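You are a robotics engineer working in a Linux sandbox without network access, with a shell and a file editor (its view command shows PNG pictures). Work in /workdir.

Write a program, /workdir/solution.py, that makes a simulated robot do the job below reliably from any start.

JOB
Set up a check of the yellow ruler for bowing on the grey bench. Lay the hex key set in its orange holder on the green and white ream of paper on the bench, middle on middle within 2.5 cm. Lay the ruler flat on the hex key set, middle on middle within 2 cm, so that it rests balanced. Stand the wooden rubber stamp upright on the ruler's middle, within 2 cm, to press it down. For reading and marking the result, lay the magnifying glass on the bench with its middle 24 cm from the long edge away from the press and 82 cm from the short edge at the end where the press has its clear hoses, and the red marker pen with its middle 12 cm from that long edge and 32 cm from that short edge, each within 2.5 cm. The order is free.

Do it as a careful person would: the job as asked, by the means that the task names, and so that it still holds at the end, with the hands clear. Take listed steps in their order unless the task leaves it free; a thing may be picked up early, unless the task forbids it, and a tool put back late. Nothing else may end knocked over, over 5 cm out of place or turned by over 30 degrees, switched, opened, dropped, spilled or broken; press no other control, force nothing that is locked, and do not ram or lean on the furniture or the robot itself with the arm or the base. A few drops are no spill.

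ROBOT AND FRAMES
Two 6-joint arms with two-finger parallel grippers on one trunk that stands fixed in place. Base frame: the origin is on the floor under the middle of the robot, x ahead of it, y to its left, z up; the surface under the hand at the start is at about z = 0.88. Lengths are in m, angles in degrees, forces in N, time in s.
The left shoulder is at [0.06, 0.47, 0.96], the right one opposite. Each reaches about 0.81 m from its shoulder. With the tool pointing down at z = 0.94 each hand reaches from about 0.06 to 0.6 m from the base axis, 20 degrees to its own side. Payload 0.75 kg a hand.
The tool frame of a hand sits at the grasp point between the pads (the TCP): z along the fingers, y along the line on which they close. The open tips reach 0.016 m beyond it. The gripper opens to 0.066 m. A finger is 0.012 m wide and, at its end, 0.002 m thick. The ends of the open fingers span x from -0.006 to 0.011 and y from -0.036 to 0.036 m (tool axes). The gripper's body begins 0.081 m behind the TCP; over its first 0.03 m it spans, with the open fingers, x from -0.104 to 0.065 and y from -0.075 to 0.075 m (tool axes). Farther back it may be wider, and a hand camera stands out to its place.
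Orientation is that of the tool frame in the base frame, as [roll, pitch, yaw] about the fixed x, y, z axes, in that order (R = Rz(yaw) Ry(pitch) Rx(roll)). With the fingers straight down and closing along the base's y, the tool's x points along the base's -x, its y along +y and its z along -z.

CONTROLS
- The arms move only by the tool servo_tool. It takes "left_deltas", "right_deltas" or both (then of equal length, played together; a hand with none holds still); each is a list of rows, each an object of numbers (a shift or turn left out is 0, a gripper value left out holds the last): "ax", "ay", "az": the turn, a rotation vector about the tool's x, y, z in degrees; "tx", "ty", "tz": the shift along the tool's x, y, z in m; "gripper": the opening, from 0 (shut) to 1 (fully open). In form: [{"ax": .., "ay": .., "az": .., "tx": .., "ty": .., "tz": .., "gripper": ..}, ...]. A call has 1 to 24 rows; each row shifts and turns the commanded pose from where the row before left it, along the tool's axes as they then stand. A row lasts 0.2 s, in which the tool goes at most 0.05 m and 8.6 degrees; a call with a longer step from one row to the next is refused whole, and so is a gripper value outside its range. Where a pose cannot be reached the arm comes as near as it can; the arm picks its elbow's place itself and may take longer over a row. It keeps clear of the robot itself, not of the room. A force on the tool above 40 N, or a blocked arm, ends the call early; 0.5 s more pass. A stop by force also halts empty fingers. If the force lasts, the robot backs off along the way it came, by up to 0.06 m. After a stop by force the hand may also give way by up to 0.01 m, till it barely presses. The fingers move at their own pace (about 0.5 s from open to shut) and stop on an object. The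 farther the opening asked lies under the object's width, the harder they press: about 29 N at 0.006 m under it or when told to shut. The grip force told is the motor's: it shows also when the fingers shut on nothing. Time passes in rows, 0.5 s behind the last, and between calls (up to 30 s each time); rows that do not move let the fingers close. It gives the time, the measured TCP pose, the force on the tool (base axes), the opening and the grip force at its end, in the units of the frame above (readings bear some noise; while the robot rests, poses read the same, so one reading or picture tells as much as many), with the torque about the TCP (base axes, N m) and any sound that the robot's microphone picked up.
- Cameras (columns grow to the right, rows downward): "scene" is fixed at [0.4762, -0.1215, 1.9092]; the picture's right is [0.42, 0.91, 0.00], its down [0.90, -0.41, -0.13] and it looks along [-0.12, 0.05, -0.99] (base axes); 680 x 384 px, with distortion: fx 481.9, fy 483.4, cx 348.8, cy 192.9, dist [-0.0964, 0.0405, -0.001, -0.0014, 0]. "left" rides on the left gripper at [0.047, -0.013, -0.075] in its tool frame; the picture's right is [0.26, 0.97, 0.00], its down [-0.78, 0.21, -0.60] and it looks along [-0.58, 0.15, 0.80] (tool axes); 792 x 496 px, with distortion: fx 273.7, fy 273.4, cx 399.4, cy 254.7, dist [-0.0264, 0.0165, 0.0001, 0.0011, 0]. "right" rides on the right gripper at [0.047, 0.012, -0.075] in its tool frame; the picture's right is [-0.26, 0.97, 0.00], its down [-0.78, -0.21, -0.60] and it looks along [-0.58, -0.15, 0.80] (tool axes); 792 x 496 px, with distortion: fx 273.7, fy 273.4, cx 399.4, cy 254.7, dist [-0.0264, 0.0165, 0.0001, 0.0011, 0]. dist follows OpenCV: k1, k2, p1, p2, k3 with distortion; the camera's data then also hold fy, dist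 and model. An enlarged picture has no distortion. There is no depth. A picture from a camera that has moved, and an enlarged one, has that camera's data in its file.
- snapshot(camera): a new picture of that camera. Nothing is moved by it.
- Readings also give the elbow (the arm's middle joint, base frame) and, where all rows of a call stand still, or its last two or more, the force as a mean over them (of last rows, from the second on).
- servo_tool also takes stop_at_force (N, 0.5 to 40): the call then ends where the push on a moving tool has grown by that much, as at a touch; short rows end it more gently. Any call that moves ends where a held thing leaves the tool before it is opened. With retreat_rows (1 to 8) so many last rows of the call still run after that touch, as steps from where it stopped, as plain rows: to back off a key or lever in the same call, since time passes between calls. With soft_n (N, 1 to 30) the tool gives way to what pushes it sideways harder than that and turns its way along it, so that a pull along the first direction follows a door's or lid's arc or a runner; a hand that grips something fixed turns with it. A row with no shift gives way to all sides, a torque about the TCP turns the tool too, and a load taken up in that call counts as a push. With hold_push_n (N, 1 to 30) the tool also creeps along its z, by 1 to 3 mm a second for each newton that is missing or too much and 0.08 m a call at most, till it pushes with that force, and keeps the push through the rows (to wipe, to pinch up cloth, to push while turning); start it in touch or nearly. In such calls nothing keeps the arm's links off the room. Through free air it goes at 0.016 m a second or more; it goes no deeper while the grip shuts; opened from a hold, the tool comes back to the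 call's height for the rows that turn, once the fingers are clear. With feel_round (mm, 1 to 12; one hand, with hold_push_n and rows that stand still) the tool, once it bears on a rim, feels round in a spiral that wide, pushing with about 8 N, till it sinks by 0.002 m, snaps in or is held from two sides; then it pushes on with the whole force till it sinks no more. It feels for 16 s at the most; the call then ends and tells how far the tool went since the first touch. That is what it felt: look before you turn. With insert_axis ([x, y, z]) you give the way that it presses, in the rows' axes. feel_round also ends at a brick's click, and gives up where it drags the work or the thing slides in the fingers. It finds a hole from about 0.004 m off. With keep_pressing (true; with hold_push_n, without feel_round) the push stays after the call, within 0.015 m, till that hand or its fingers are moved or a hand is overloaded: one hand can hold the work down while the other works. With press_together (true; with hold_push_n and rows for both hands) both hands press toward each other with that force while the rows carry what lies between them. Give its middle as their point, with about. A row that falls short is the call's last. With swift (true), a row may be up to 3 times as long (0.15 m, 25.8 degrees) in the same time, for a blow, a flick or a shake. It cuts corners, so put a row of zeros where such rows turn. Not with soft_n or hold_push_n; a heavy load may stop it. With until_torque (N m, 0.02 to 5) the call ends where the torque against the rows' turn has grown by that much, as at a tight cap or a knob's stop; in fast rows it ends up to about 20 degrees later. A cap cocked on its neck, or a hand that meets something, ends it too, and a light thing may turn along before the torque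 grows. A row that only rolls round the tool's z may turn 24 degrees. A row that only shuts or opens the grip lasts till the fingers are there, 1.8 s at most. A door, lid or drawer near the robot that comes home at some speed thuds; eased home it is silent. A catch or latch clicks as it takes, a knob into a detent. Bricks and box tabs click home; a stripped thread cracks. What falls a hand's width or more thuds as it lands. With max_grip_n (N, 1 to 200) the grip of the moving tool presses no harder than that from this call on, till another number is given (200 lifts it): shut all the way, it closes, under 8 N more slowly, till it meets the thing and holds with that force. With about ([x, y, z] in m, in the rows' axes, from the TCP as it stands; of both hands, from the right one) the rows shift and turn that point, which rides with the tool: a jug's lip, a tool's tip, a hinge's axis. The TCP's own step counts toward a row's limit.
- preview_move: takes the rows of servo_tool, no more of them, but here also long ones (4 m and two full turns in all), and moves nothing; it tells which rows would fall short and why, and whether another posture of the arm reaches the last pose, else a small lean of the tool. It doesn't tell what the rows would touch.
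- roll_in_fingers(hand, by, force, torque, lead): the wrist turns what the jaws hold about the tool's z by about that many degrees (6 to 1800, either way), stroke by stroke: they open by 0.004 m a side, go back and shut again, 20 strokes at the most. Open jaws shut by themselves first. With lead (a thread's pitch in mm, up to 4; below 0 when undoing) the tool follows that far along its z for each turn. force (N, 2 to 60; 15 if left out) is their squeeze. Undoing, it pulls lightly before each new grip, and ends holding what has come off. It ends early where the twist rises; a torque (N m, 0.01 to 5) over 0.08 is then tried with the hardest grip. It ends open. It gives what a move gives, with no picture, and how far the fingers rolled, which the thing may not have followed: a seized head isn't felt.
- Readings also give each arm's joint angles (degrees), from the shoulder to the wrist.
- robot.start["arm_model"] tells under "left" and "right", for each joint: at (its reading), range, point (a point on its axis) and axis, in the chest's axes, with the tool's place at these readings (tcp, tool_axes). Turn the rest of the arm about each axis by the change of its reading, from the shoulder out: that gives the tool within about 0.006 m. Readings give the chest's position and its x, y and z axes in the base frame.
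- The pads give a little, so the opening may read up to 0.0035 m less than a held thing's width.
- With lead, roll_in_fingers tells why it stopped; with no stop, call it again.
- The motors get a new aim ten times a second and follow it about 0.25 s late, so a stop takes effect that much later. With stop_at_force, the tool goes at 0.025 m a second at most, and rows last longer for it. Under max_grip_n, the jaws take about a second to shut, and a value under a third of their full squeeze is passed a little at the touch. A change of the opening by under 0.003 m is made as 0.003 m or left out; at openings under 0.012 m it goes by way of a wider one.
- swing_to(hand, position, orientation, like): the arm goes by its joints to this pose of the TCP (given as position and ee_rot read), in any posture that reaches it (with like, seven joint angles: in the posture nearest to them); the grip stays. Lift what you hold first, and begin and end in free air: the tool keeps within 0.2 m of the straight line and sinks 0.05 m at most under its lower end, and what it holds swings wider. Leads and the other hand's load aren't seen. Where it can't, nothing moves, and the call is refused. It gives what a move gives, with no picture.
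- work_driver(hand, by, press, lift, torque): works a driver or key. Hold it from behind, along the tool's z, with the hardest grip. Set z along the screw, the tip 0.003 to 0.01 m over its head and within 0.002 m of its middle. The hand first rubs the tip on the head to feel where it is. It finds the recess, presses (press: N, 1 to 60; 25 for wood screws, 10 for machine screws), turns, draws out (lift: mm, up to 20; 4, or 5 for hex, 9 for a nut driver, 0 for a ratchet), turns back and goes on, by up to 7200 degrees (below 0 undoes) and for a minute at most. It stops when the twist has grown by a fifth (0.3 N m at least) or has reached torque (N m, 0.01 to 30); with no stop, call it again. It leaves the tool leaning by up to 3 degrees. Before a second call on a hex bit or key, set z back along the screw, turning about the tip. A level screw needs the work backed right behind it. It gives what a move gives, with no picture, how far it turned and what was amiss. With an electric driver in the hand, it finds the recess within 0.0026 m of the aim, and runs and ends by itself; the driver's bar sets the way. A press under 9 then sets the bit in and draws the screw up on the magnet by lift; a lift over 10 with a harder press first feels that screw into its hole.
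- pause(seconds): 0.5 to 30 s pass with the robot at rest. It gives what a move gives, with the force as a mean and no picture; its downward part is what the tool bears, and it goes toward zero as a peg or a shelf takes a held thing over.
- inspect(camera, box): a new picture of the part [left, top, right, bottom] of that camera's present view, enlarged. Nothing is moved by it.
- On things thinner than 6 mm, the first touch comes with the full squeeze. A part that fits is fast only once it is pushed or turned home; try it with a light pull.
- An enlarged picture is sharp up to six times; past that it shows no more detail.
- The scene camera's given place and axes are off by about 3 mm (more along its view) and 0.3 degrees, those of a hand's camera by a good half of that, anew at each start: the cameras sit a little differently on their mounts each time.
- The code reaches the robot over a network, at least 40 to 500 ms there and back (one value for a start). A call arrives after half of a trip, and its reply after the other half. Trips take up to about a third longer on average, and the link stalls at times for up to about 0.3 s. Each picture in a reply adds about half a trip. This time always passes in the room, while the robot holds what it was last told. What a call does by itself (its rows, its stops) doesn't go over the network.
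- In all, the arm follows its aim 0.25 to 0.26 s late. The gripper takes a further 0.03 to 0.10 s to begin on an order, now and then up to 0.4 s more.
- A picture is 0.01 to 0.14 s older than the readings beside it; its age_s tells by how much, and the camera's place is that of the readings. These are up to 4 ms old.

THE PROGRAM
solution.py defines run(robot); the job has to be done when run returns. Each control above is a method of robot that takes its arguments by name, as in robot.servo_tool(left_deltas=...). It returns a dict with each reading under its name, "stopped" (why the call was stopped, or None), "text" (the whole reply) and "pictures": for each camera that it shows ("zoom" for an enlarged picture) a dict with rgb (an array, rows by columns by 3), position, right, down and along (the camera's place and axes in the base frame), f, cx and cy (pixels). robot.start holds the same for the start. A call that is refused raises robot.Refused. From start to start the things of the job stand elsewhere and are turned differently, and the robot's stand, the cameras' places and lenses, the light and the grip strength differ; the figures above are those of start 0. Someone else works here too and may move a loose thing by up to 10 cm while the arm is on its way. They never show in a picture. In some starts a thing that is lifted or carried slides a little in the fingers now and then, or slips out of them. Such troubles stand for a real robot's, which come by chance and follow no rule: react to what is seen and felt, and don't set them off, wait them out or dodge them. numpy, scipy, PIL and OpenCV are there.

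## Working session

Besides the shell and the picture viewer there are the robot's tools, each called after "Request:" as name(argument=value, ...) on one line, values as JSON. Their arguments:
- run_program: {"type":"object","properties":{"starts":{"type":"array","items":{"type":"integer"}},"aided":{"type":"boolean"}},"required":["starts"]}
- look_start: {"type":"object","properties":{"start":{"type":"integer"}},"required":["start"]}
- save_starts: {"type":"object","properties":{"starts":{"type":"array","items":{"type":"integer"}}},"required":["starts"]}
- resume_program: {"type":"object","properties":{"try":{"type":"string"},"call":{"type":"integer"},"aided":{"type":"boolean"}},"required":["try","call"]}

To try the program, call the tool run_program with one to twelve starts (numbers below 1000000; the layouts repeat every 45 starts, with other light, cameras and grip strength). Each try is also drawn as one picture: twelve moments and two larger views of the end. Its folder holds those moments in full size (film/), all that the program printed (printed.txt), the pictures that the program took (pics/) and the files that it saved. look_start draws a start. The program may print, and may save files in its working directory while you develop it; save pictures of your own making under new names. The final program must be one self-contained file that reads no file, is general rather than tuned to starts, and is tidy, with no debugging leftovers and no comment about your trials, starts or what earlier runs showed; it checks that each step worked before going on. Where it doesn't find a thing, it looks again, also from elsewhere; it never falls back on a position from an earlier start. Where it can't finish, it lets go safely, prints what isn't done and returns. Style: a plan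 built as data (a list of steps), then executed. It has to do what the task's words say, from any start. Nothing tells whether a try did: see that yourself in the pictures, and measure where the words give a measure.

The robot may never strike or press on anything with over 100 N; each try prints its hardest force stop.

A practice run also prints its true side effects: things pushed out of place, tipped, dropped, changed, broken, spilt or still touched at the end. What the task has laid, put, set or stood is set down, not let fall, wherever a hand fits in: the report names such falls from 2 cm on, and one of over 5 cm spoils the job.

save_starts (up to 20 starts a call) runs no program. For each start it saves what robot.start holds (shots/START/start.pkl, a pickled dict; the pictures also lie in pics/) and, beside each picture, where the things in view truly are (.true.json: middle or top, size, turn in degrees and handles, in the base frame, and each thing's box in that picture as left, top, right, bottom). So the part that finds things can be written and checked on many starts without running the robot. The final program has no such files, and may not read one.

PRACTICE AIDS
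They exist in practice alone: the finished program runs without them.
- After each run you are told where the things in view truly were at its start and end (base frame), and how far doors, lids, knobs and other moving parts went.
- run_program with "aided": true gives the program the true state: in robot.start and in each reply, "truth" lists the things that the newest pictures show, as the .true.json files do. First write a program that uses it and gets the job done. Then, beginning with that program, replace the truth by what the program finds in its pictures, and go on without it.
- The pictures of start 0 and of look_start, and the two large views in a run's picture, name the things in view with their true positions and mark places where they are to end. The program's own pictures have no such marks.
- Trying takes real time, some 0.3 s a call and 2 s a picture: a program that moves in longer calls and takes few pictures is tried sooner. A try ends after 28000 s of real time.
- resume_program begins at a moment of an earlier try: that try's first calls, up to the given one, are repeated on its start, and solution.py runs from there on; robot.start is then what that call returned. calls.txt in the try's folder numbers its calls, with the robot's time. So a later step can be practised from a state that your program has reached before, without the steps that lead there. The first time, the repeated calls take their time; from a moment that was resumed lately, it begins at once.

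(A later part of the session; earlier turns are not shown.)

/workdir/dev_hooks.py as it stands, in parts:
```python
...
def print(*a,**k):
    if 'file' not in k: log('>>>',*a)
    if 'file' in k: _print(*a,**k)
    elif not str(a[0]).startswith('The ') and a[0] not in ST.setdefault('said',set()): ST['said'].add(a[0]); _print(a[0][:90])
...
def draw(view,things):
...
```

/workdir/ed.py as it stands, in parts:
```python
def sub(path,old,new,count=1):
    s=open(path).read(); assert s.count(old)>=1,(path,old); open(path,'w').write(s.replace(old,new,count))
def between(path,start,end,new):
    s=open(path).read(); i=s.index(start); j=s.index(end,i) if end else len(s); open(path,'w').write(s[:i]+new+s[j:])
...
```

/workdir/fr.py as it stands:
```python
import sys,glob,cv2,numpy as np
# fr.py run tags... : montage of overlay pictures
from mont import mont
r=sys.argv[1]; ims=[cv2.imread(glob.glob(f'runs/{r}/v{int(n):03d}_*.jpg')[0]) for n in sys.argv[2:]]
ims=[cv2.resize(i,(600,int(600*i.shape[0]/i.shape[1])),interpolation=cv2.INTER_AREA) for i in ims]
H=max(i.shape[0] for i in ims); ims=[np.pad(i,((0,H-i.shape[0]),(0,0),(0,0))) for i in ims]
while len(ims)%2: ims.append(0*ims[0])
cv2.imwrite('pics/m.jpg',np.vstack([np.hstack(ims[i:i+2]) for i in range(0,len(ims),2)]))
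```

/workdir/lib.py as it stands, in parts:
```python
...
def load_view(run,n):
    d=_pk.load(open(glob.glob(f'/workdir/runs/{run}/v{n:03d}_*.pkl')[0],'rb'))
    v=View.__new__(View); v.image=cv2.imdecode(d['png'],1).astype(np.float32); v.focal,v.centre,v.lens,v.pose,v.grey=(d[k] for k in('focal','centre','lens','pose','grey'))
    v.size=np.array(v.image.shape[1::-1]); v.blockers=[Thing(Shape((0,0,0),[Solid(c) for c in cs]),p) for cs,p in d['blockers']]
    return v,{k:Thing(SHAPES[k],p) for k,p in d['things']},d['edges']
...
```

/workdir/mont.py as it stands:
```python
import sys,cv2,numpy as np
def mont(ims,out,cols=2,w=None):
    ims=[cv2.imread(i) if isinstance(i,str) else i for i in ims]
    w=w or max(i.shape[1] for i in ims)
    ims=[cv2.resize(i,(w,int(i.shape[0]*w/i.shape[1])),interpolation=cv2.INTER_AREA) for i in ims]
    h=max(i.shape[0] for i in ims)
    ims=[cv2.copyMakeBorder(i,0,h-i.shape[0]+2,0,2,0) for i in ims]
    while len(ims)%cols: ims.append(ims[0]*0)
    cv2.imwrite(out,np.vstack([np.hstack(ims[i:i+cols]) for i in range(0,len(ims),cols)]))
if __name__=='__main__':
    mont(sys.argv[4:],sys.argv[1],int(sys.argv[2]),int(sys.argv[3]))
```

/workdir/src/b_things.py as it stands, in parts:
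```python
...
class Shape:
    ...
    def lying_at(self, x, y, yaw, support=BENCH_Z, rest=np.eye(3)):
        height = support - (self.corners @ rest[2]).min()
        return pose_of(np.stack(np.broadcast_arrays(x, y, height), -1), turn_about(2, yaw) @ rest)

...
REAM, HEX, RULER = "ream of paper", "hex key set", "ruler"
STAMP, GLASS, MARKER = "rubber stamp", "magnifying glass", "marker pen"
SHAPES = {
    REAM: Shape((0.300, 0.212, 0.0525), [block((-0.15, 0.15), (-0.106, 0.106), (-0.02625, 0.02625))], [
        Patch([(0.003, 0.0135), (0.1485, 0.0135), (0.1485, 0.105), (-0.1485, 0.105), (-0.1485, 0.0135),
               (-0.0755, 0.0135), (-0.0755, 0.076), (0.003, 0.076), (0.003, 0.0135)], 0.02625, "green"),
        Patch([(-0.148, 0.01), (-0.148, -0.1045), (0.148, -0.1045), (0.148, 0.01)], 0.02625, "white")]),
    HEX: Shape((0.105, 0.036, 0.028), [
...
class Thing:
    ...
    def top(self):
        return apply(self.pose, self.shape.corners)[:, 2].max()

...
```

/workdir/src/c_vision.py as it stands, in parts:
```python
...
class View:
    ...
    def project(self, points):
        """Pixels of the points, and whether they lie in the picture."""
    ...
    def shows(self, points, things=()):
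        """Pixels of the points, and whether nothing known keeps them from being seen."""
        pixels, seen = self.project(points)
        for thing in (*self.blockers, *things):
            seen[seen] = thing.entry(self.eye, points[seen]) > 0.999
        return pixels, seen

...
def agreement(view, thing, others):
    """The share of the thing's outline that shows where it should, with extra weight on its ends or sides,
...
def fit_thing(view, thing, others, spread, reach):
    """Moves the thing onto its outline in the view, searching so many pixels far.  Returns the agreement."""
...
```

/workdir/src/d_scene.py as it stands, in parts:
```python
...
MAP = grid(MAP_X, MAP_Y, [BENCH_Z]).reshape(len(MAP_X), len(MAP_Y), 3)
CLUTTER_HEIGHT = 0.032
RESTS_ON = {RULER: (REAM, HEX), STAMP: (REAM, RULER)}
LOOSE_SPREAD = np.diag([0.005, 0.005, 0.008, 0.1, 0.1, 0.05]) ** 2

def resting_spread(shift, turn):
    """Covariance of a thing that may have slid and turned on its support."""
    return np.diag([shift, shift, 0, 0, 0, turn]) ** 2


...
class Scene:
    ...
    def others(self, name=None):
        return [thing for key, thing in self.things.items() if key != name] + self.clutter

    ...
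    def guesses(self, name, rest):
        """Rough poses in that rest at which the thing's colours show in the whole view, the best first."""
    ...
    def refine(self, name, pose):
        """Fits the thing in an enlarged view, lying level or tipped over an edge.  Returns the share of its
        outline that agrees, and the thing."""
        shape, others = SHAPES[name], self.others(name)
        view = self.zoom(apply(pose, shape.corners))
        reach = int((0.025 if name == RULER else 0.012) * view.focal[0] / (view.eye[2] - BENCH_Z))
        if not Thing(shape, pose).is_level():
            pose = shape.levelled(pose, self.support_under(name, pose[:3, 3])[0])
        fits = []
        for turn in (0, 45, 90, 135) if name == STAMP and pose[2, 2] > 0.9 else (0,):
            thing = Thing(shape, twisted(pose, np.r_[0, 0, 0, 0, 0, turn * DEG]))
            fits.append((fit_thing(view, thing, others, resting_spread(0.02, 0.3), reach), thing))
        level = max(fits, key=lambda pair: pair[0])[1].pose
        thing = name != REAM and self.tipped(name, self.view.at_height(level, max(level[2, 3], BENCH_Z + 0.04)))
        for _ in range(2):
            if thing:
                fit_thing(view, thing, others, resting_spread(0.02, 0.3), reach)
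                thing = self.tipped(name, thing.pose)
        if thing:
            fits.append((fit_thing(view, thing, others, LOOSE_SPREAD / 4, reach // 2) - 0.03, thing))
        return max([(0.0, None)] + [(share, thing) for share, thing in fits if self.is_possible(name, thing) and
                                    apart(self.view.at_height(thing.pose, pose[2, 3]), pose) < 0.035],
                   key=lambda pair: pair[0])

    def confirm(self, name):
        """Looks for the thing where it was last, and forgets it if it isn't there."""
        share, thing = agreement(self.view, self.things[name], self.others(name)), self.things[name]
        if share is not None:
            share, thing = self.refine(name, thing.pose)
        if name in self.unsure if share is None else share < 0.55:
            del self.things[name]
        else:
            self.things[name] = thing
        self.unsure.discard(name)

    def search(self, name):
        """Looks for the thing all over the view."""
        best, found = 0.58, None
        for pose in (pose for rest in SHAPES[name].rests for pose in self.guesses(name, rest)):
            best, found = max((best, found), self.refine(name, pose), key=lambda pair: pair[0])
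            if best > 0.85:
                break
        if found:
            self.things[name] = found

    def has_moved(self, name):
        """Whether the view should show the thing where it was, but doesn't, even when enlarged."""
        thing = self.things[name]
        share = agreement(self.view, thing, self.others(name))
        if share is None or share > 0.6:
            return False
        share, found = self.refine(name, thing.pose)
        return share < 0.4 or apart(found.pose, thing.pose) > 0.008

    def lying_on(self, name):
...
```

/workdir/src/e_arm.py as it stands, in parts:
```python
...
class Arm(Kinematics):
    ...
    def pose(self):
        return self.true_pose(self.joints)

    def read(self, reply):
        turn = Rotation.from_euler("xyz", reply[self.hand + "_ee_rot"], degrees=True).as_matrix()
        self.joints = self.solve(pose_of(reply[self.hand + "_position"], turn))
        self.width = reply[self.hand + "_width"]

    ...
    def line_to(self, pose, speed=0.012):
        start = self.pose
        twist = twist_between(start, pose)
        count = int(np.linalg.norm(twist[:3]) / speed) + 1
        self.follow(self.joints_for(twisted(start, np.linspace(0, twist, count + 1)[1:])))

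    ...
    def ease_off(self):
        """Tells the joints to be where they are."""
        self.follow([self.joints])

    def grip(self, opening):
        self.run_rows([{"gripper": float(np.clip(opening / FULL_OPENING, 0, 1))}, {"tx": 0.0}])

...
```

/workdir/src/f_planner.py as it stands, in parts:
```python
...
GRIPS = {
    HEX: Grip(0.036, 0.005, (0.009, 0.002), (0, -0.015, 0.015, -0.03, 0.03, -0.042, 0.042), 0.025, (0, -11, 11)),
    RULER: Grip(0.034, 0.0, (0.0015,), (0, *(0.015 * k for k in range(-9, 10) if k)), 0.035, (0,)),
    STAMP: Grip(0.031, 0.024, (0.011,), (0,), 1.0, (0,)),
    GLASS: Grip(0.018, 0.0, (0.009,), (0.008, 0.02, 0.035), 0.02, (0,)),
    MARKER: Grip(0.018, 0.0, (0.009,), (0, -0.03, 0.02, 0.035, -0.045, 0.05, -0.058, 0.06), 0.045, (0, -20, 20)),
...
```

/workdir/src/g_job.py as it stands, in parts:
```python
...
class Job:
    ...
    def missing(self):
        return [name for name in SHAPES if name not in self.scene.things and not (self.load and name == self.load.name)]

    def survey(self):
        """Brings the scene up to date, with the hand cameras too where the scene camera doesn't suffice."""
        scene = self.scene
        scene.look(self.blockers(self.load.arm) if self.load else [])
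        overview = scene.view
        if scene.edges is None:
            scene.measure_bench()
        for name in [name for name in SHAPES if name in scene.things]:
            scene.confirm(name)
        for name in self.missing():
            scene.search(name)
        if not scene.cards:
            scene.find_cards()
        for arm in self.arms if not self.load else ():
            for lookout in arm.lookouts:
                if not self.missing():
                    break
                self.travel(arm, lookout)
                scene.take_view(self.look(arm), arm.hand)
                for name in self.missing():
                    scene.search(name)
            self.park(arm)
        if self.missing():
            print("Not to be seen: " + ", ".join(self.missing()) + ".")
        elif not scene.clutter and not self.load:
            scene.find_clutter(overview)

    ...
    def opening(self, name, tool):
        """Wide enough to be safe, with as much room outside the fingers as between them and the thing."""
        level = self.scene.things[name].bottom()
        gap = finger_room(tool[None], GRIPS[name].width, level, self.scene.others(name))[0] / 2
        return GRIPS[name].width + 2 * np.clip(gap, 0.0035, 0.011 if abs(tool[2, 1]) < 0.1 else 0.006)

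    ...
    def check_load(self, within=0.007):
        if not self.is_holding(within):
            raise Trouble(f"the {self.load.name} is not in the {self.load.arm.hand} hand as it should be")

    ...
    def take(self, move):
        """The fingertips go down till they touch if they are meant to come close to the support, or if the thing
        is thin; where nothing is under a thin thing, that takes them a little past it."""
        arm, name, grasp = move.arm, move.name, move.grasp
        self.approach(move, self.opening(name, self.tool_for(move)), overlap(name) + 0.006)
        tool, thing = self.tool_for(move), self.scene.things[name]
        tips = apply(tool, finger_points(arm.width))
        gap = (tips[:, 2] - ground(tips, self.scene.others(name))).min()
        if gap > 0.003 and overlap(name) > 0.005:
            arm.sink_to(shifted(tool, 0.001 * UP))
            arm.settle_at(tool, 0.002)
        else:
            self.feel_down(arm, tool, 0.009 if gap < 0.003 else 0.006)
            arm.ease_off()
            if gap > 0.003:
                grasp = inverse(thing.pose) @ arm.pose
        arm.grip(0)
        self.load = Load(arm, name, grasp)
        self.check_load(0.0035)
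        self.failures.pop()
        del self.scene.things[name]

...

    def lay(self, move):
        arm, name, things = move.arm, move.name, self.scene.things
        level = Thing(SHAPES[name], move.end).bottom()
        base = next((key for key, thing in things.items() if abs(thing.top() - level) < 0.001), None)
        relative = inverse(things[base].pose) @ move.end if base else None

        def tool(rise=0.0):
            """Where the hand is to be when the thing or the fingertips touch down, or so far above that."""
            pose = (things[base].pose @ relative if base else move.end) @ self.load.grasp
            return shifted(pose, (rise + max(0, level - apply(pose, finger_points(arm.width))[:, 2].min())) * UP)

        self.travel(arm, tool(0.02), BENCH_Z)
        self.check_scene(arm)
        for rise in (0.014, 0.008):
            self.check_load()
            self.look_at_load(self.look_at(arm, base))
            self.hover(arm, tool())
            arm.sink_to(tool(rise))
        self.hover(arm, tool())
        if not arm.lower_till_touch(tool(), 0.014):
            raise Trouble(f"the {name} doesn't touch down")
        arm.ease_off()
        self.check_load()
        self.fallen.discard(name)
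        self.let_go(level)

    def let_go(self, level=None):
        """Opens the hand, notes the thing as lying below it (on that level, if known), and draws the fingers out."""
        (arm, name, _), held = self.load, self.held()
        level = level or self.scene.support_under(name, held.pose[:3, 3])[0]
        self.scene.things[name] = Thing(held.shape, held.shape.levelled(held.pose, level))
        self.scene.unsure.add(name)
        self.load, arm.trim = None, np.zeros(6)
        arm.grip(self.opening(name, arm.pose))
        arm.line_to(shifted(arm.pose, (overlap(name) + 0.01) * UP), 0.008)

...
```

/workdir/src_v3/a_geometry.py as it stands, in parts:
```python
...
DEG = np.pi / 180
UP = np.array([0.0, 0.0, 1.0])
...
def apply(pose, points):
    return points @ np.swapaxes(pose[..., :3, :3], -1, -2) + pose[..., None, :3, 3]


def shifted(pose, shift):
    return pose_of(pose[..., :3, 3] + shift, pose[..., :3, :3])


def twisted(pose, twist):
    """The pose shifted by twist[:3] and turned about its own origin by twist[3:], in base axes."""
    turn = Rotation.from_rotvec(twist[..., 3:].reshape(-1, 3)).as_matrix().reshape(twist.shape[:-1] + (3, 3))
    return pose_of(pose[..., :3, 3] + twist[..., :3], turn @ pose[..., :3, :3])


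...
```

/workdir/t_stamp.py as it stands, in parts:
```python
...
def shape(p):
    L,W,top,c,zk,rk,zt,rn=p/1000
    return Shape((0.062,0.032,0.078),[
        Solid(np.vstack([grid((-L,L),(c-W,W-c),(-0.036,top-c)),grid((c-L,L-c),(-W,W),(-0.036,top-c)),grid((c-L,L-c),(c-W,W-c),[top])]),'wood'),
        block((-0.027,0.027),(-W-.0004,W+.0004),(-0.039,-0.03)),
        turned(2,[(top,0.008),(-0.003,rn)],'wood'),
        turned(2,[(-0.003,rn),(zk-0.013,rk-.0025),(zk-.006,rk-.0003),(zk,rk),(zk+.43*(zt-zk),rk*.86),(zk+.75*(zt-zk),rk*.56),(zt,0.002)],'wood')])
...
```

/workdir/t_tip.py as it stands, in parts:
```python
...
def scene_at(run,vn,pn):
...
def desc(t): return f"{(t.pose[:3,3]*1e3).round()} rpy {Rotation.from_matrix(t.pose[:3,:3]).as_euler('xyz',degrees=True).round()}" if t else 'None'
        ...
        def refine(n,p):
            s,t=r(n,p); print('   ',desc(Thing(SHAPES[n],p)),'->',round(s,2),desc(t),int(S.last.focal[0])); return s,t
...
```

View /workdir/pics/m.jpg

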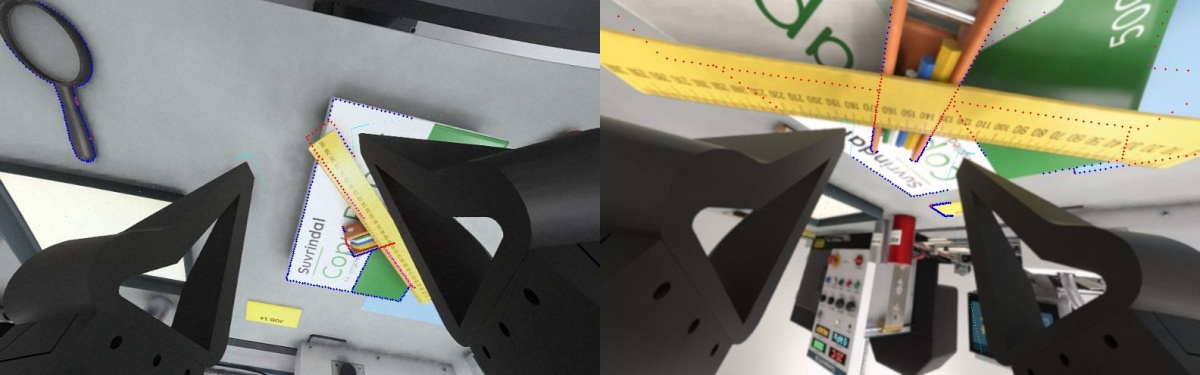

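```bash
cd /workdir; awk -F'[][ ]' '$2>=150 && $2<=266' runs/019_start97/dev.txt | grep "survey\|load v\|check v\|shares\|touch\|grip" | cut -c1-230 | tail -22; cat t_tip.py; cat lib.py | head -50; python3 - <<'E'
import cv2,numpy as np
ims=[cv2.imread(f'runs/019_start97/pics/{n}_zoom.png') for n in (282,283,284,285,286,287)]
print([i.shape for i in ims])
ims=[cv2.resize(i,(400,int(400*i.shape[0]/i.shape[1]))) for i in ims]; H=max(i.shape[0] for i in ims); ims=[np.pad(i,((0,H-i.shape[0]),(0,0),(0,0))) for i in ims]
cv2.imwrite('pics/m.jpg',np.vstack([np.hstack(ims[:3]),np.hstack(ims[3:])]))
E
```

```text
[172 t224]     check v34 {'rea': 1.0, 'rub': 1.0, 'mag': 1.0, 'hex': 0.63, 'mar': 0.98, 'rul': 1.0}
[173 t224]     shares {'rub': 0.88, 'rul': 1.0} target moved [0.2 0.1 0. ]
[177 t228]     shares {'rub': 0.82, 'rul': 1.0} target moved [ 0.   0.1 -0. ]
[187 t239]     touch z [9.7 9.1 6.9 5.7 3.2 2.4 2.4] xy [0.4 0.8]
[189 t242]     grip 0.0 -> 32.8 f 25.5 moved [ 1.5 -0.9  0.2 -0.  -0.3 -0.1]
[191 t249]     grip 56.0 -> 55.4 f 0.0 moved [ 0.3 -0.4 -0.1 -0.1 -0.   0.1]
[202 t258] survey v37  rea:0.451,-0.032,0.880,-2 rub:0.462,-0.244,0.880,-2 mag:0.364,-0.485,0.880,-0 hex:0.453,-0.031,0.932,-52 mar:0.335,0.147,0.880,-42 rul:0.438,-0.131,0.932,-164
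[203 t262]     grip 56.0 -> 55.4 f 0.1 moved [ 0.   0.7  0.7 -0.  -0.  -0.1]
[206 t269]     check v38 {'rea': 1.0, 'rub': 0.95, 'mag': 1.0, 'hex': 0.64, 'mar': 0.96, 'rul': 1.0}
[207 t269]     shares {'rea': 0.93, 'rub': 0.96, 'hex': 1.0, 'rul': 1.0} target moved [-0.8 -0.1 -0. ]
[209 t272]     check v40 {'rea': 1.0, 'rub': 0.96, 'mag': 1.0, 'hex': 0.65, 'mar': 0.98, 'rul': 1.0}
[210 t272]     shares {'rea': 0.9, 'rub': 0.97, 'rul': 1.0} target moved [ 0.   0.1 -0. ]
[215 t277]     shares {'rea': 0.92, 'rub': 0.97, 'rul': 1.0} target moved [ 0.1  0.1 -0.1]
[222 t285]     touch z [5.7 4.2 3.4 2.1 2.1] xy [0.8 0.5]
[224 t288]     grip 0.0 -> 32.8 f 25.4 moved [ 0.2 -0.  -0.  -0.1 -0.  -0. ]
[226 t292]     check v43 {'rea': 1.0, 'rub': 0.97, 'mag': 1.0, 'mar': 0.96}
[227 t292]     shares {'rea': 1.0, 'hex': 0.81, 'mar': 0.88} target moved [-0.7  0.3 -1.9]
[227 t292]     load v45 share 0.9861179638816332 change in tool axes [-1.  -0.3  3.3 -0.   0.7 -0. ] width 32.8
[232 t297]     shares {'rea': 1.0, 'hex': 0.89, 'mar': 0.97} target moved [ 0.4 -0.3  0.5]
[232 t297]     load v47 share 0.9861200004295112 change in tool axes [-1.2 -0.   0.3 -0.   0.2  0. ] width 32.8
[243 t310]     touch z [ 9.7  8.6  6.   1.   1.7 -0.9 -0.9 -0.9] xy [0.2 0.3]
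[245 t312]     grip 56.0 -> 55.7 f 0.1 moved [ 1.6 -1.  -0.   0.1 -0.1 -0.2]
from lib import *
import sys,time
# t_tip.py run scene_pic_no name : re-search one thing using the saved zooms after that scene picture
def scene_at(run,vn,pn):
    class F:
        zs=[load_pic(f) for f in sorted(glob.glob(f'runs/{run}/pics/*zoom.png')) if pn<int(f.split('/')[-1].split('_')[0])<pn+25]
    S=Scene(None); v,S.things,S.edges=load_view(run,vn); S.take_view(View(load_pic(f'runs/{run}/pics/{pn:03d}_scene.png')),'scene')
    def zoom(points):
        best=(0,S.view)
        for z in F.zs:
            zv=View(z); zv.grey=S.view.grey
            if zv.project(points)[1].all() and zv.focal[0]>best[0]:
                (near,a),(far,b)=zv.project(MAP[::2,::2]),S.view.project(MAP[::2,::2]); zv.grey=S.view.grey*np.median((zv.colours(near)+1)[a&b]/(S.view.colours(far)+1)[a&b],0); best=(zv.focal[0],zv)
        S.last=best[1]; return best[1]
    S.zoom=zoom; return S
def desc(t): return f"{(t.pose[:3,3]*1e3).round()} rpy {Rotation.from_matrix(t.pose[:3,:3]).as_euler('xyz',degrees=True).round()}" if t else 'None'
if __name__=='__main__':
    from mont import mont
    ims=[]
    for a in sys.argv[1:]:
        run,vn,pn,name=a.split(','); name=[k for k in SHAPES if k.startswith(name)][0]
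        S=scene_at(run,int(vn),int(pn)); old=S.things.pop(name,None); r=S.refine
        def refine(n,p):
            s,t=r(n,p); print('   ',desc(Thing(SHAPES[n],p)),'->',round(s,2),desc(t),int(S.last.focal[0])); return s,t
        S.refine=refine; t0=time.time(); S.search(name); t=S.things.get(name); print(a,'old',desc(old),'new',desc(t),round(time.time()-t0,1))
        if t:
            v=S.zoom(apply(t.pose,t.shape.corners)); im=draw(v,list(S.things.values())); 
            if v is S.view: c=v.project(t.pose[:3,3])[0].astype(int); im=draw(v,list(S.things.values()),scale=3)[max(0,3*c[1]-190):3*c[1]+190,max(0,3*c[0]-300):3*c[0]+300]
            ims.append(cv2.resize(im,(600,380)))
    while len(ims)%2: ims.append(0*ims[0])
    cv2.imwrite('pics/m.jpg',np.vstack([np.hstack(ims[i:i+2]) for i in range(0,len(ims),2)]))
import glob
for _f in sorted(glob.glob('/workdir/'+__import__('os').environ.get('SRC','src')+'/[a-z]_*.py')): exec(compile(open(_f).read(),_f,'exec'))
np.set_printoptions(precision=3,suppress=True,linewidth=170)
def draw(view,things,reach=4,scale=1):
    im=cv2.resize(view.image[:,:,::-1].astype('u1'),None,fx=scale,fy=scale,interpolation=cv2.INTER_CUBIC)
    for b in view.blockers:
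        for s in b.shape.solids:
            a,e,_=s.outline(apply(inverse(b.pose),view.eye[None])[0])
            for p,q in zip(apply(b.pose,a),apply(b.pose,e)):
                px,ok=view.project(p+np.linspace(0,1,30)[:,None]*(q-p))
                for u in px[ok]: cv2.circle(im,tuple(((u+.5)*scale-.5).round().astype(int)),0,(255,255,0),-1)
    for t in things:
        pts,off,_=match_outline(view,t,[o for o in things if o is not t],reach)
        for u,o in zip(view.project(pts)[0],off):
            cv2.circle(im,tuple(((u+.5)*scale-.5).round().astype(int)),1,(0,0,255) if not np.isfinite(o) else (255,0,0) if abs(o)<2 else (255,0,255),-1)
    return im
def true_things(truth):
    out={}
    for t in truth:
        if t['name'] in SHAPES: out[t['name']]=Thing(SHAPES[t['name']],SHAPES[t['name']].lying_at(t['centre'][0],t['centre'][1],(t['yaw']-180)*DEG))
    return out
def tcp_of(r,h): return pose_of(r[h+'_position'],Rotation.from_euler('xyz',r[h+'_ee_rot'],degrees=True).as_matrix())
import pickle as _pk
def load_view(run,n):
    d=_pk.load(open(glob.glob(f'/workdir/runs/{run}/v{n:03d}_*.pkl')[0],'rb'))
    v=View.__new__(View); v.image=cv2.imdecode(d['png'],1).astype(np.float32); v.focal,v.centre,v.lens,v.pose,v.grey=(d[k] for k in('focal','centre','lens','pose','grey'))
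    v.size=np.array(v.image.shape[1::-1]); v.blockers=[Thing(Shape((0,0,0),[Solid(c) for c in cs]),p) for cs,p in d['blockers']]
    return v,{k:Thing(SHAPES[k],p) for k,p in d['things']},d['edges']
def load_pic(path):
    import json
    d=json.load(open(path[:-4]+'.json')); d['rgb']=cv2.imread(path)[:,:,::-1]; return d
[(385, 680, 3), (385, 680, 3), (385, 680, 3), (385, 680, 3), (385, 680, 3), (385, 680, 3)]
```

View /workdir/pics/m.jpg

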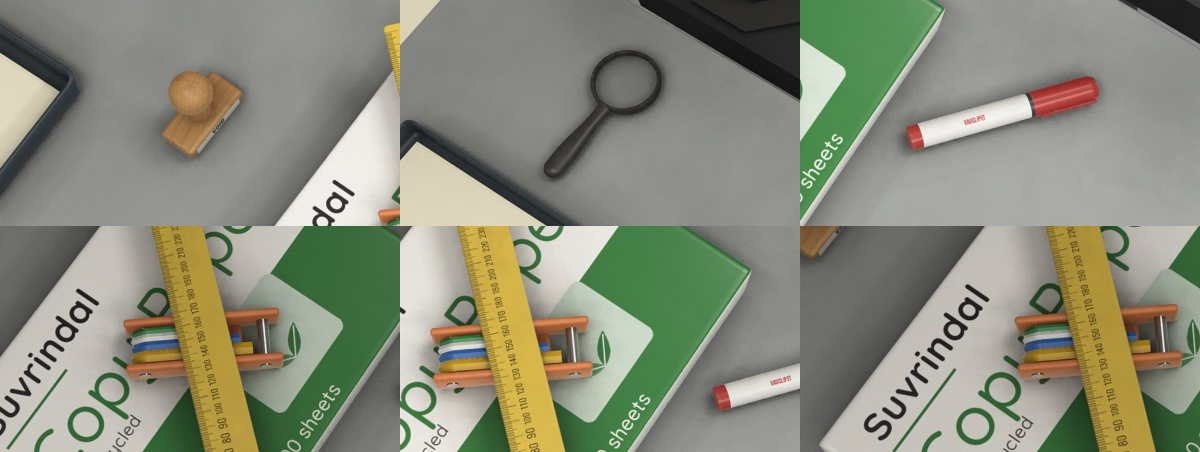

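```bash
cd /workdir; cat > d.py <<'E'
from t_tip import *
S=scene_at('019_start97',37,278)
S.things[RULER]=Thing(SHAPES[RULER],SHAPES[RULER].lying_at(.4524,-.031,-132*DEG,S.things[HEX].top()))
print(S.refine(RULER,S.things[RULER].pose)); S.things[RULER]=S.refine(RULER,S.things[RULER].pose)[1]
s,t=S.refine(HEX,S.things[HEX].pose); print(s,desc(t),desc(S.things[HEX]),S.last.focal)
t=t or S.things[HEX]
print(agreement(S.last,t,S.others(HEX)))
im=draw(S.last,[t,S.things[RULER]],8,2); cv2.imwrite('pics/m.jpg',im)
E
python3 d.py
```

```text
(np.float64(0.9696139211707142), <lib.Thing object at 0x7f7ea0d02750>)
0.3249867574455739 [455. -35. 946.] rpy [  0.   0. -52.] [453. -31. 946.] rpy [  0.   0. -52.] [2997.9 2997.9]
0.3249867574455739
```

View /workdir/pics/m.jpg

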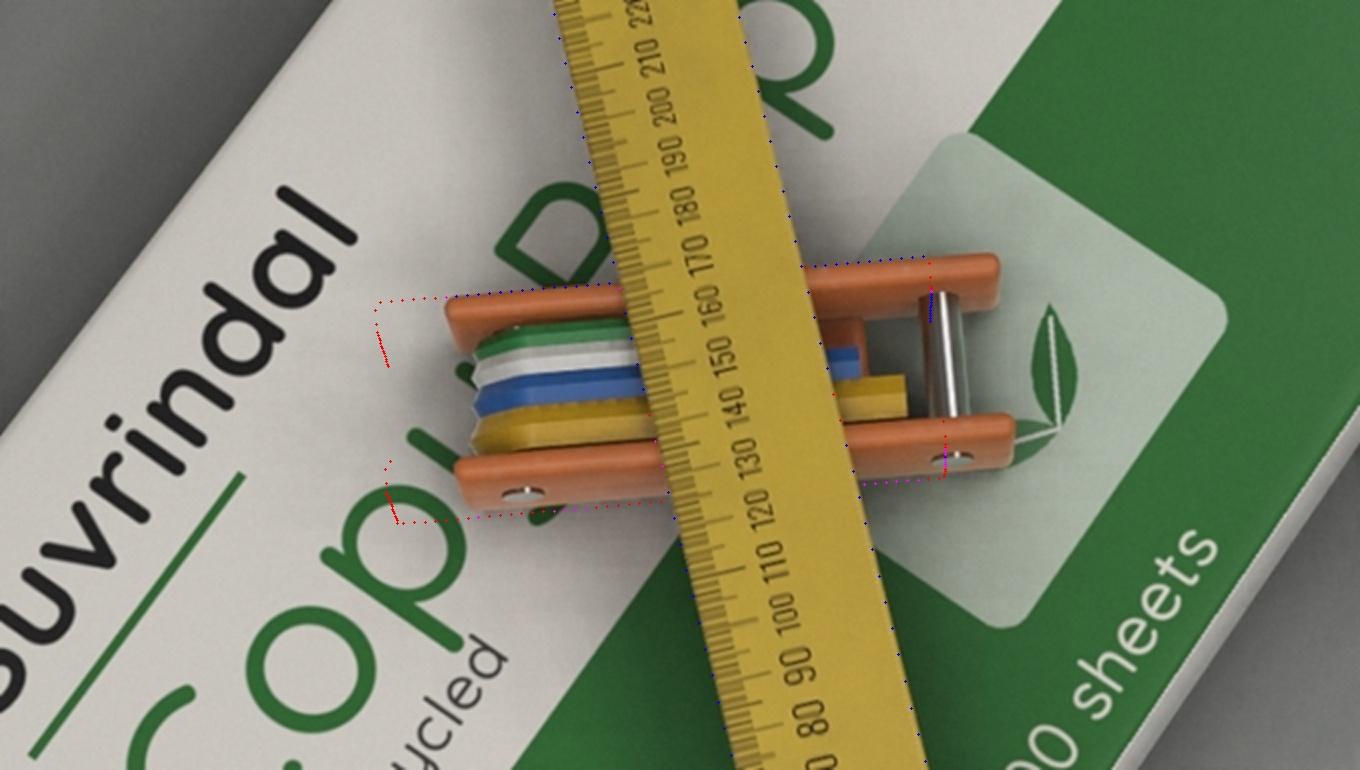

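```bash
cd /workdir; cat > d.py <<'E'
from lib import *
from mont import mont
ims=[]
for run in ('018_start46','018_start69','019_start97','019_start101'):
    best=[]
    for f in sorted(glob.glob(f'runs/{run}/v*_hand.pkl')):
        n=int(f.split('/')[-1][1:4]); v,T,_=load_view(run,n)
        if HEX not in T: continue
        t=T[HEX]; px,ok=v.shows(apply(t.pose,t.shape.corners),[o for k,o in T.items() if k!=HEX])
        d=t.pose[:3,3]-v.eye
        if ok.mean()>.8: best.append((abs(d@t.pose[:3,1])/(d@d)**1.5,n))
    n=max(best)[1]; v,T,_=load_view(run,n); t=T[HEX]; fit_thing(v,t,[],resting_spread(.004,.05),14); print(run,n,agreement(v,t,[]))
    px=v.project(apply(t.pose,t.shape.corners))[0]*4; im=draw(v,[t],8,4); lo=np.maximum(px.min(0)-30,0).astype(int); hi=(px.max(0)+30).astype(int)
    ims.append(cv2.resize(im[lo[1]:hi[1],lo[0]:hi[0]],(600,400)))
cv2.imwrite('pics/m.jpg',np.vstack([np.hstack(ims[:2]),np.hstack(ims[2:])]))
E
python3 d.py
```

```text
018_start46 34 1.0
018_start69 66 1.0
019_start97 46 0.8971670556593485
019_start101 2 0.9418266433893179
```

View /workdir/pics/m.jpg

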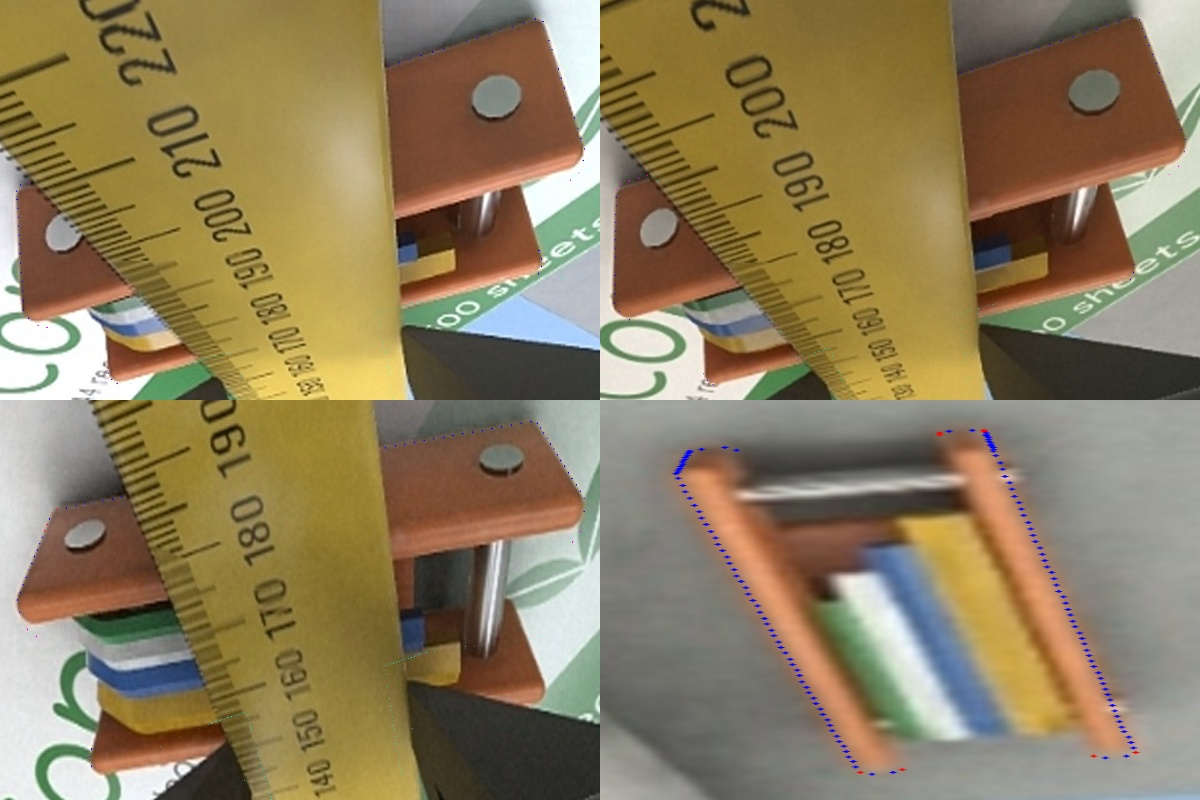

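```bash
cd /workdir; cat > t_shift.py <<'E'
import re,glob,sys,numpy as np
# how far the base moved and how far the laid thing ended from its aim, per clean move
out={}
for f in sorted(glob.glob('runs/0*/dev.txt')):
    if int(f.split('/')[1][:3])<int(sys.argv[1]): continue
    prev=mv=None; ok=False
    for l in open(f):
        if 'survey v' in l:
            cur={k:np.array([float(x),float(y),float(z),float(a)]) for k,x,y,z,a in re.findall(r' (\w{3}):(-?[\d.]+),(-?[\d.]+),([\d.]+),(-?\d+)',l)}
            if mv and ok and mv[0] in cur and prev:
                err=np.linalg.norm(cur[mv[0]][:2]*1e3-mv[1]); oth={k:round(float(np.linalg.norm(cur[k][:2]-prev[k][:2])*1e3),1) for k in cur if k in prev and k!=mv[0]}
                out.setdefault(mv[0],[]).append((round(err,1),{k:v for k,v in oth.items() if v>2},f.split('/')[1],mv[2]))
            prev=cur; mv=None
        m=re.search(r'MOVE (\w{3}).*cost [\d.]+ (lean.*?) to \[ *(-?[\d.]+) +(-?[\d.]+)',l)
        if m: mv=(m[1],np.array([float(m[3]),float(m[4])]),m[2]); ok=True
        if 'Trouble' in l: ok=False
for k,v in out.items():
    e=np.array([x[0] for x in v]); print(k,len(v),'err median %.1f 90%% %.1f max %.1f'%(np.median(e),np.percentile(e,90),e.max()))
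    for x in v:
        if x[0]>6 or x[1]: print('    ',*x)
E
python3 t_shift.py 14
```

```text
mar 24 err median 1.5 90% 3.9 max 5.1
mag 22 err median 2.5 90% 4.7 max 5.2
hex 22 err median 1.6 90% 2.9 max 3.6
     1.9 {'rul': 10.4} 015_start50 lean 45 roll 0 s 18
     2.2 {'rul': 293.0} 019_start97 lean 38 up 1 roll 0 s -40
rul 27 err median 3.9 90% 7.2 max 10.9
     5.4 {'hex': 2.2} 014_start61 lean 8 roll 0 s 3
     8.9 {'hex': 7.8} 014_start69 lean 38 roll 0 s -3
     6.2 {'hex': 4.2} 015_start48 lean 23 roll 0 s 1
     4.0 {'hex': 8.5} 015_start50 lean 23 roll 0 s -1
     6.2 {'hex': 7.1} 015_start56 lean 15 roll 0 s -3
     7.0 {'hex': 6.4} 015_start56 lean 15 roll 0 s -3
     4.3 {'hex': 6.4} 018_start119 lean 30 up 1 roll 0 s 16
     7.4 {'hex': 7.8} 018_start69 lean 38 up 1 roll 0 s -3
     4.2 {'hex': 7.2} 018_start71 lean 15 up 1 roll 0 s 3
     6.0 {'hex': 7.1} 019_start105 lean 23 up 1 roll 0 s 1
     6.3 {'hex': 5.1} 019_start93 lean 23 up 1 roll 0 s -44
     10.9 {'hex': 10.8} 019_start97 lean 15 up 1 roll 0 s -3
rub 21 err median 2.5 90% 4.6 max 5.0
     1.6 {'rul': 2.2} 014_start57 lean 45 roll 0 s -2
```

```bash
cd /workdir; cat > /tmp/e.py <<'E'
exec(open('ed.py').read())
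sub(J,"""        arm.ease_off()
        self.check_load()
        self.fallen.discard(name)
""","""        arm.line_to(shifted(arm.pose, (0.0015 if name == RULER else 0.0005) * UP))
        self.check_load()
        self.fallen.discard(name)
""")
sub(J,"        arm.grip(self.opening(name, arm.pose))\n","        arm.grip(min(self.opening(name, arm.pose), GRIPS[name].width + 0.012))\n")
sub(J,'''        """Where the hand is to be''','''        """Where the hand is to be''') if False else None
sub(J,"""    def lay(self, move):
""","""    def lay(self, move):
        \"\"\"Sets the load down till it touches, and takes the pressure off so that the opening fingers drag nothing.\"\"\"
""")
# survey
sub(J,"""        for name in [name for name in SHAPES if name in scene.things]:
            scene.confirm(name)
        for name in self.missing():
            scene.search(name)
""","""        scene.update([name for name in SHAPES if not (self.load and name == self.load.name)])
""")
between(S,"    def confirm(self, name):","    def has_moved(self, name):",'''    def confirm(self, name):
        """Looks for the thing where it was last, and forgets it if it isn't there.  Returns how well it shows."""
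        if name not in self.things:
            return 0.0
        thing = self.things[name]
        if agreement(self.view, thing, self.others(name)) is None:
            share = float(name not in self.unsure)
        else:
            share, self.things[name] = self.refine(name, thing.pose)
        if share < FAIR_MATCH:
            del self.things[name]
        self.unsure.discard(name)
        return share

    def search(self, name, best=0.0):
        """Looks all over the view for a clearly better match than that.  Returns the best one's share."""
        poses = (pose for rest in SHAPES[name].rests for pose in self.guesses(name, rest))
        while best < GOOD_MATCH and (pose := next(poses, None)) is not None:
            share, thing = self.refine(name, pose)
            if share > max(best + 0.05, FAIR_MATCH):
                best, self.things[name] = share, thing
        return best

    def update(self, names):
        """Brings those things up to date.  Where one hides or bears another, it takes a second round."""
        for _ in range(2):
            shares = [self.confirm(name) for name in names]
            names = [name for name, share in zip(names, shares) if self.search(name, share) < GOOD_MATCH]

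''')
sub(S,"CLUTTER_HEIGHT = 0.032\n","CLUTTER_HEIGHT = 0.032\nFAIR_MATCH, GOOD_MATCH = 0.56, 0.82\n")
sub(S,"""        fits = []
        for turn in (0, 45, 90, 135) if name == STAMP and pose[2, 2] > 0.9 else (0,):
            thing = Thing(shape, twisted(pose, np.r_[0, 0, 0, 0, 0, turn * DEG]))
            fits.append((fit_thing(view, thing, others, resting_spread(0.02, 0.3), reach), thing))
""","""        fits = []
        for slide, turn in ([(0, turn) for turn in (0, 45, 90, 135)] if name == STAMP and pose[2, 2] > 0.9
                            else [(slide, 0) for slide in (0, 0.012, -0.012)]):
            if not fits or max(share for share, _ in fits) < 0.92:
                thing = Thing(shape, twisted(pose, np.r_[slide * pose[:2, 0], 0, 0, 0, turn * DEG]))
                fits.append((fit_thing(view, thing, others, resting_spread(0.02, 0.3), reach), thing))
""")
E
python3 /tmp/e.py; cat ed.py; sed -n '/def confirm/,/def has_moved/p' src/d_scene.py | tail -8; awk -F'[][ ]' '$2>=220 && $2<=240' runs/019_start96/dev.txt | cut -c1-200;  awk -F'[][ ]' '$2>=316 && $2<=324' runs/019_start96/dev.txt | cut -c1-200
```

```text
def sub(path,old,new,count=1):
    s=open(path).read(); assert s.count(old)>=1,(path,old); open(path,'w').write(s.replace(old,new,count))
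def between(path,start,end,new):
    s=open(path).read(); i=s.index(start); j=s.index(end,i) if end else len(s); open(path,'w').write(s[:i]+new+s[j:])
G,T,V,S,A,P,J=['src/'+n+'.py' for n in ('a_geometry','b_things','c_vision','d_scene','e_arm','f_planner','g_job')]

    def update(self, names):
        """Brings those things up to date.  Where one hides or bears another, it takes a second round."""
        for _ in range(2):
            shares = [self.confirm(name) for name in names]
            names = [name for name, share in zip(names, shares) if self.search(name, share) < GOOD_MATCH]

    def has_moved(self, name):
[221 t252] survey v42  rea:0.473,0.039,0.880,-0 mag:0.393,-0.295,0.880,-1 hex:0.472,0.039,0.932,-51 mar:0.343,0.198,0.880,0 rul:0.470,0.038,0.961,49 rub:0.638,-0.152,0.880,-12RP[90.  0.]
[221 t252]    miss {'hex': 1, 'mar': 0, 'rul': 3, 'rub': 253, 'mag': 71}
[221 t252] MOVE rubber stamp right cost 3.2 lean -52 up 1 roll 0 s 0 to [ 470.    37.7 1002.5] yaw 180
[221 t252] >>> The right hand carries the rubber stamp.
[222 t257]     grip 53.0 -> 52.4 f 0.0 moved [ 0.3  0.7  1.  -0.   0.  -0. ]
[224 t266]   travelled right off [-0.1  0.8 59.1  0.2 -0.7  0.1] q [ 17.  52.  26.  34.  81. -58.]
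[225 t266]     check v43 {'rea': 0.98, 'mag': 0.99, 'hex': 0.87, 'mar': 0.96, 'rul': 0.98, 'rub': 0.78}
[226 t266]   look v44 reach 34 share 0.99 moved [ 0.3  0.3  0.5 -0.2  0.3 -0.2] sd [0.5 0.7 0.7 0.1 0.1 0.1] grey [146. 154. 155.]
[226 t266]     shares {'rea': 1.0, 'rub': 0.96} target moved [-0.4 -1.2 -0.1]
[227 t268]   travelled right off [-1.7 -0.4 -6.3  0.   0.6  0.2] q [ 17.  50.  43.  36.  70. -66.]
[228 t268]     check v45 {'rea': 0.98, 'mag': 0.99, 'hex': 0.86, 'mar': 0.96, 'rul': 0.98, 'rub': 0.8}
[229 t268]   look v46 reach 32 share 0.95 moved [-0.   0.1 -0.1 -0.   0.  -0. ] sd [0.6 0.7 0.8 0.1 0.2 0.1] grey [146. 154. 156.]
[229 t268]     shares {'rea': 0.89, 'rub': 0.9} target moved [-0.1 -0.1  0.1]
[230 t270]       line [1.7 0.2 0. ] off [-1.2 -0.8 -5.3  0.1  0.5  0.1]
[232 t272]     settled in 3 [-0.7  0.4 -0.7  0.1 -0.   0.1] trim [ 0.2  0.7 -5.7 -1.5  1.8  1. ]
[233 t273]       line [ 0.7 -0.4 -1.8] off [ 1.3  0.5  4.   0.  -0.5 -0.2]
[234 t273]   look v47 reach 20 share 0.96 moved [-0.2 -0.1 -0.1  0.  -0.   0.1] sd [0.5 0.6 0.7 0.1 0.2 0.1] grey [149. 157. 159.]
[234 t273]     shares {'rea': 0.88, 'rub': 0.93} target moved [-0.  -0.  -0.1]
[235 t274]       line [-1.1 -0.4  0. ] off [ 0.4  0.2 -0.3  0.  -0.3  0.1]
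[235 t274]     settled in 1 [ 0.4  0.2 -0.3  0.  -0.3  0.1] trim [ 0.2  0.7 -5.7 -1.5  1.8  1. ]
[236 t275]       line [ -0.1  -0.1 -11.5] off [ 0.   0.2  1.6  0.1 -0.3  0.1]
[237 t276]       line [ -0.2  -0.3 -13.1] off [ 0.9  0.7  8.6  0.2 -0.6  0.1]
[238 t278]       line [ -1.   -0.7 -20.2] off [ 2.1  0.6 10.   0.2 -0.9 -0.1]
[238 t278] >>> Trouble: something is in the right hand's way down.
[316 t374]   look v63 reach 31 share 0.96 moved [ 0.1 -0.1 -0.2  0.  -0.   0. ] sd [0.6 0.7 0.8 0.1 0.2 0.1] grey [141. 149. 151.]
[316 t374]     shares {'rea': 0.89, 'rub': 0.93} target moved [-0.1 -0.2  0. ]
[317 t375]       line [0.2 0.6 0. ] off [-0.3 -0.9 -5.2  0.1  0.3 -0.1]
[318 t376]     settled in 2 [-0.2 -0.3  0.7  0.1  0.3 -0.3] trim [ 0.8 -1.  -5.1 -1.9  3.2  2.2]
[319 t377]       line [ 0.2  0.3 -4.9] off [-1.2  0.7 -1.1  0.1  0.3  0.1]
[320 t377]   look v64 reach 20 share 0.96 moved [-0.1  0.   0.  -0.   0.   0.1] sd [0.5 0.6 0.7 0.1 0.2 0.1] grey [160. 169. 170.]
[320 t377]     shares {'rea': 0.87, 'rub': 0.96} target moved [-0.1 -0.1 -0. ]
[321 t379]       line [ 1.3 -0.8  0. ] off [-0.7  0.   0.8 -0.1  0.2  0.1]
[321 t379]     settled in 1 [-0.7  0.   0.8 -0.1  0.2  0.1] trim [ 0.8 -1.  -5.1 -1.9  3.2  2.2]
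[322 t380]       line [  0.2  -0.  -10.2] off [ 0.2  0.3  4.9  0.  -0.2  0.1]
[323 t381]       line [ -0.   -0.3 -15.2] off [ 0.2  0.7  9.2  0.2 -0.6  0.3]
[323 t381] >>> Trouble: something is in the right hand's way down.
```

```bash
cd /workdir; python3 fr.py 019_start96 45 47 62 64
```

```text
(no output)
```

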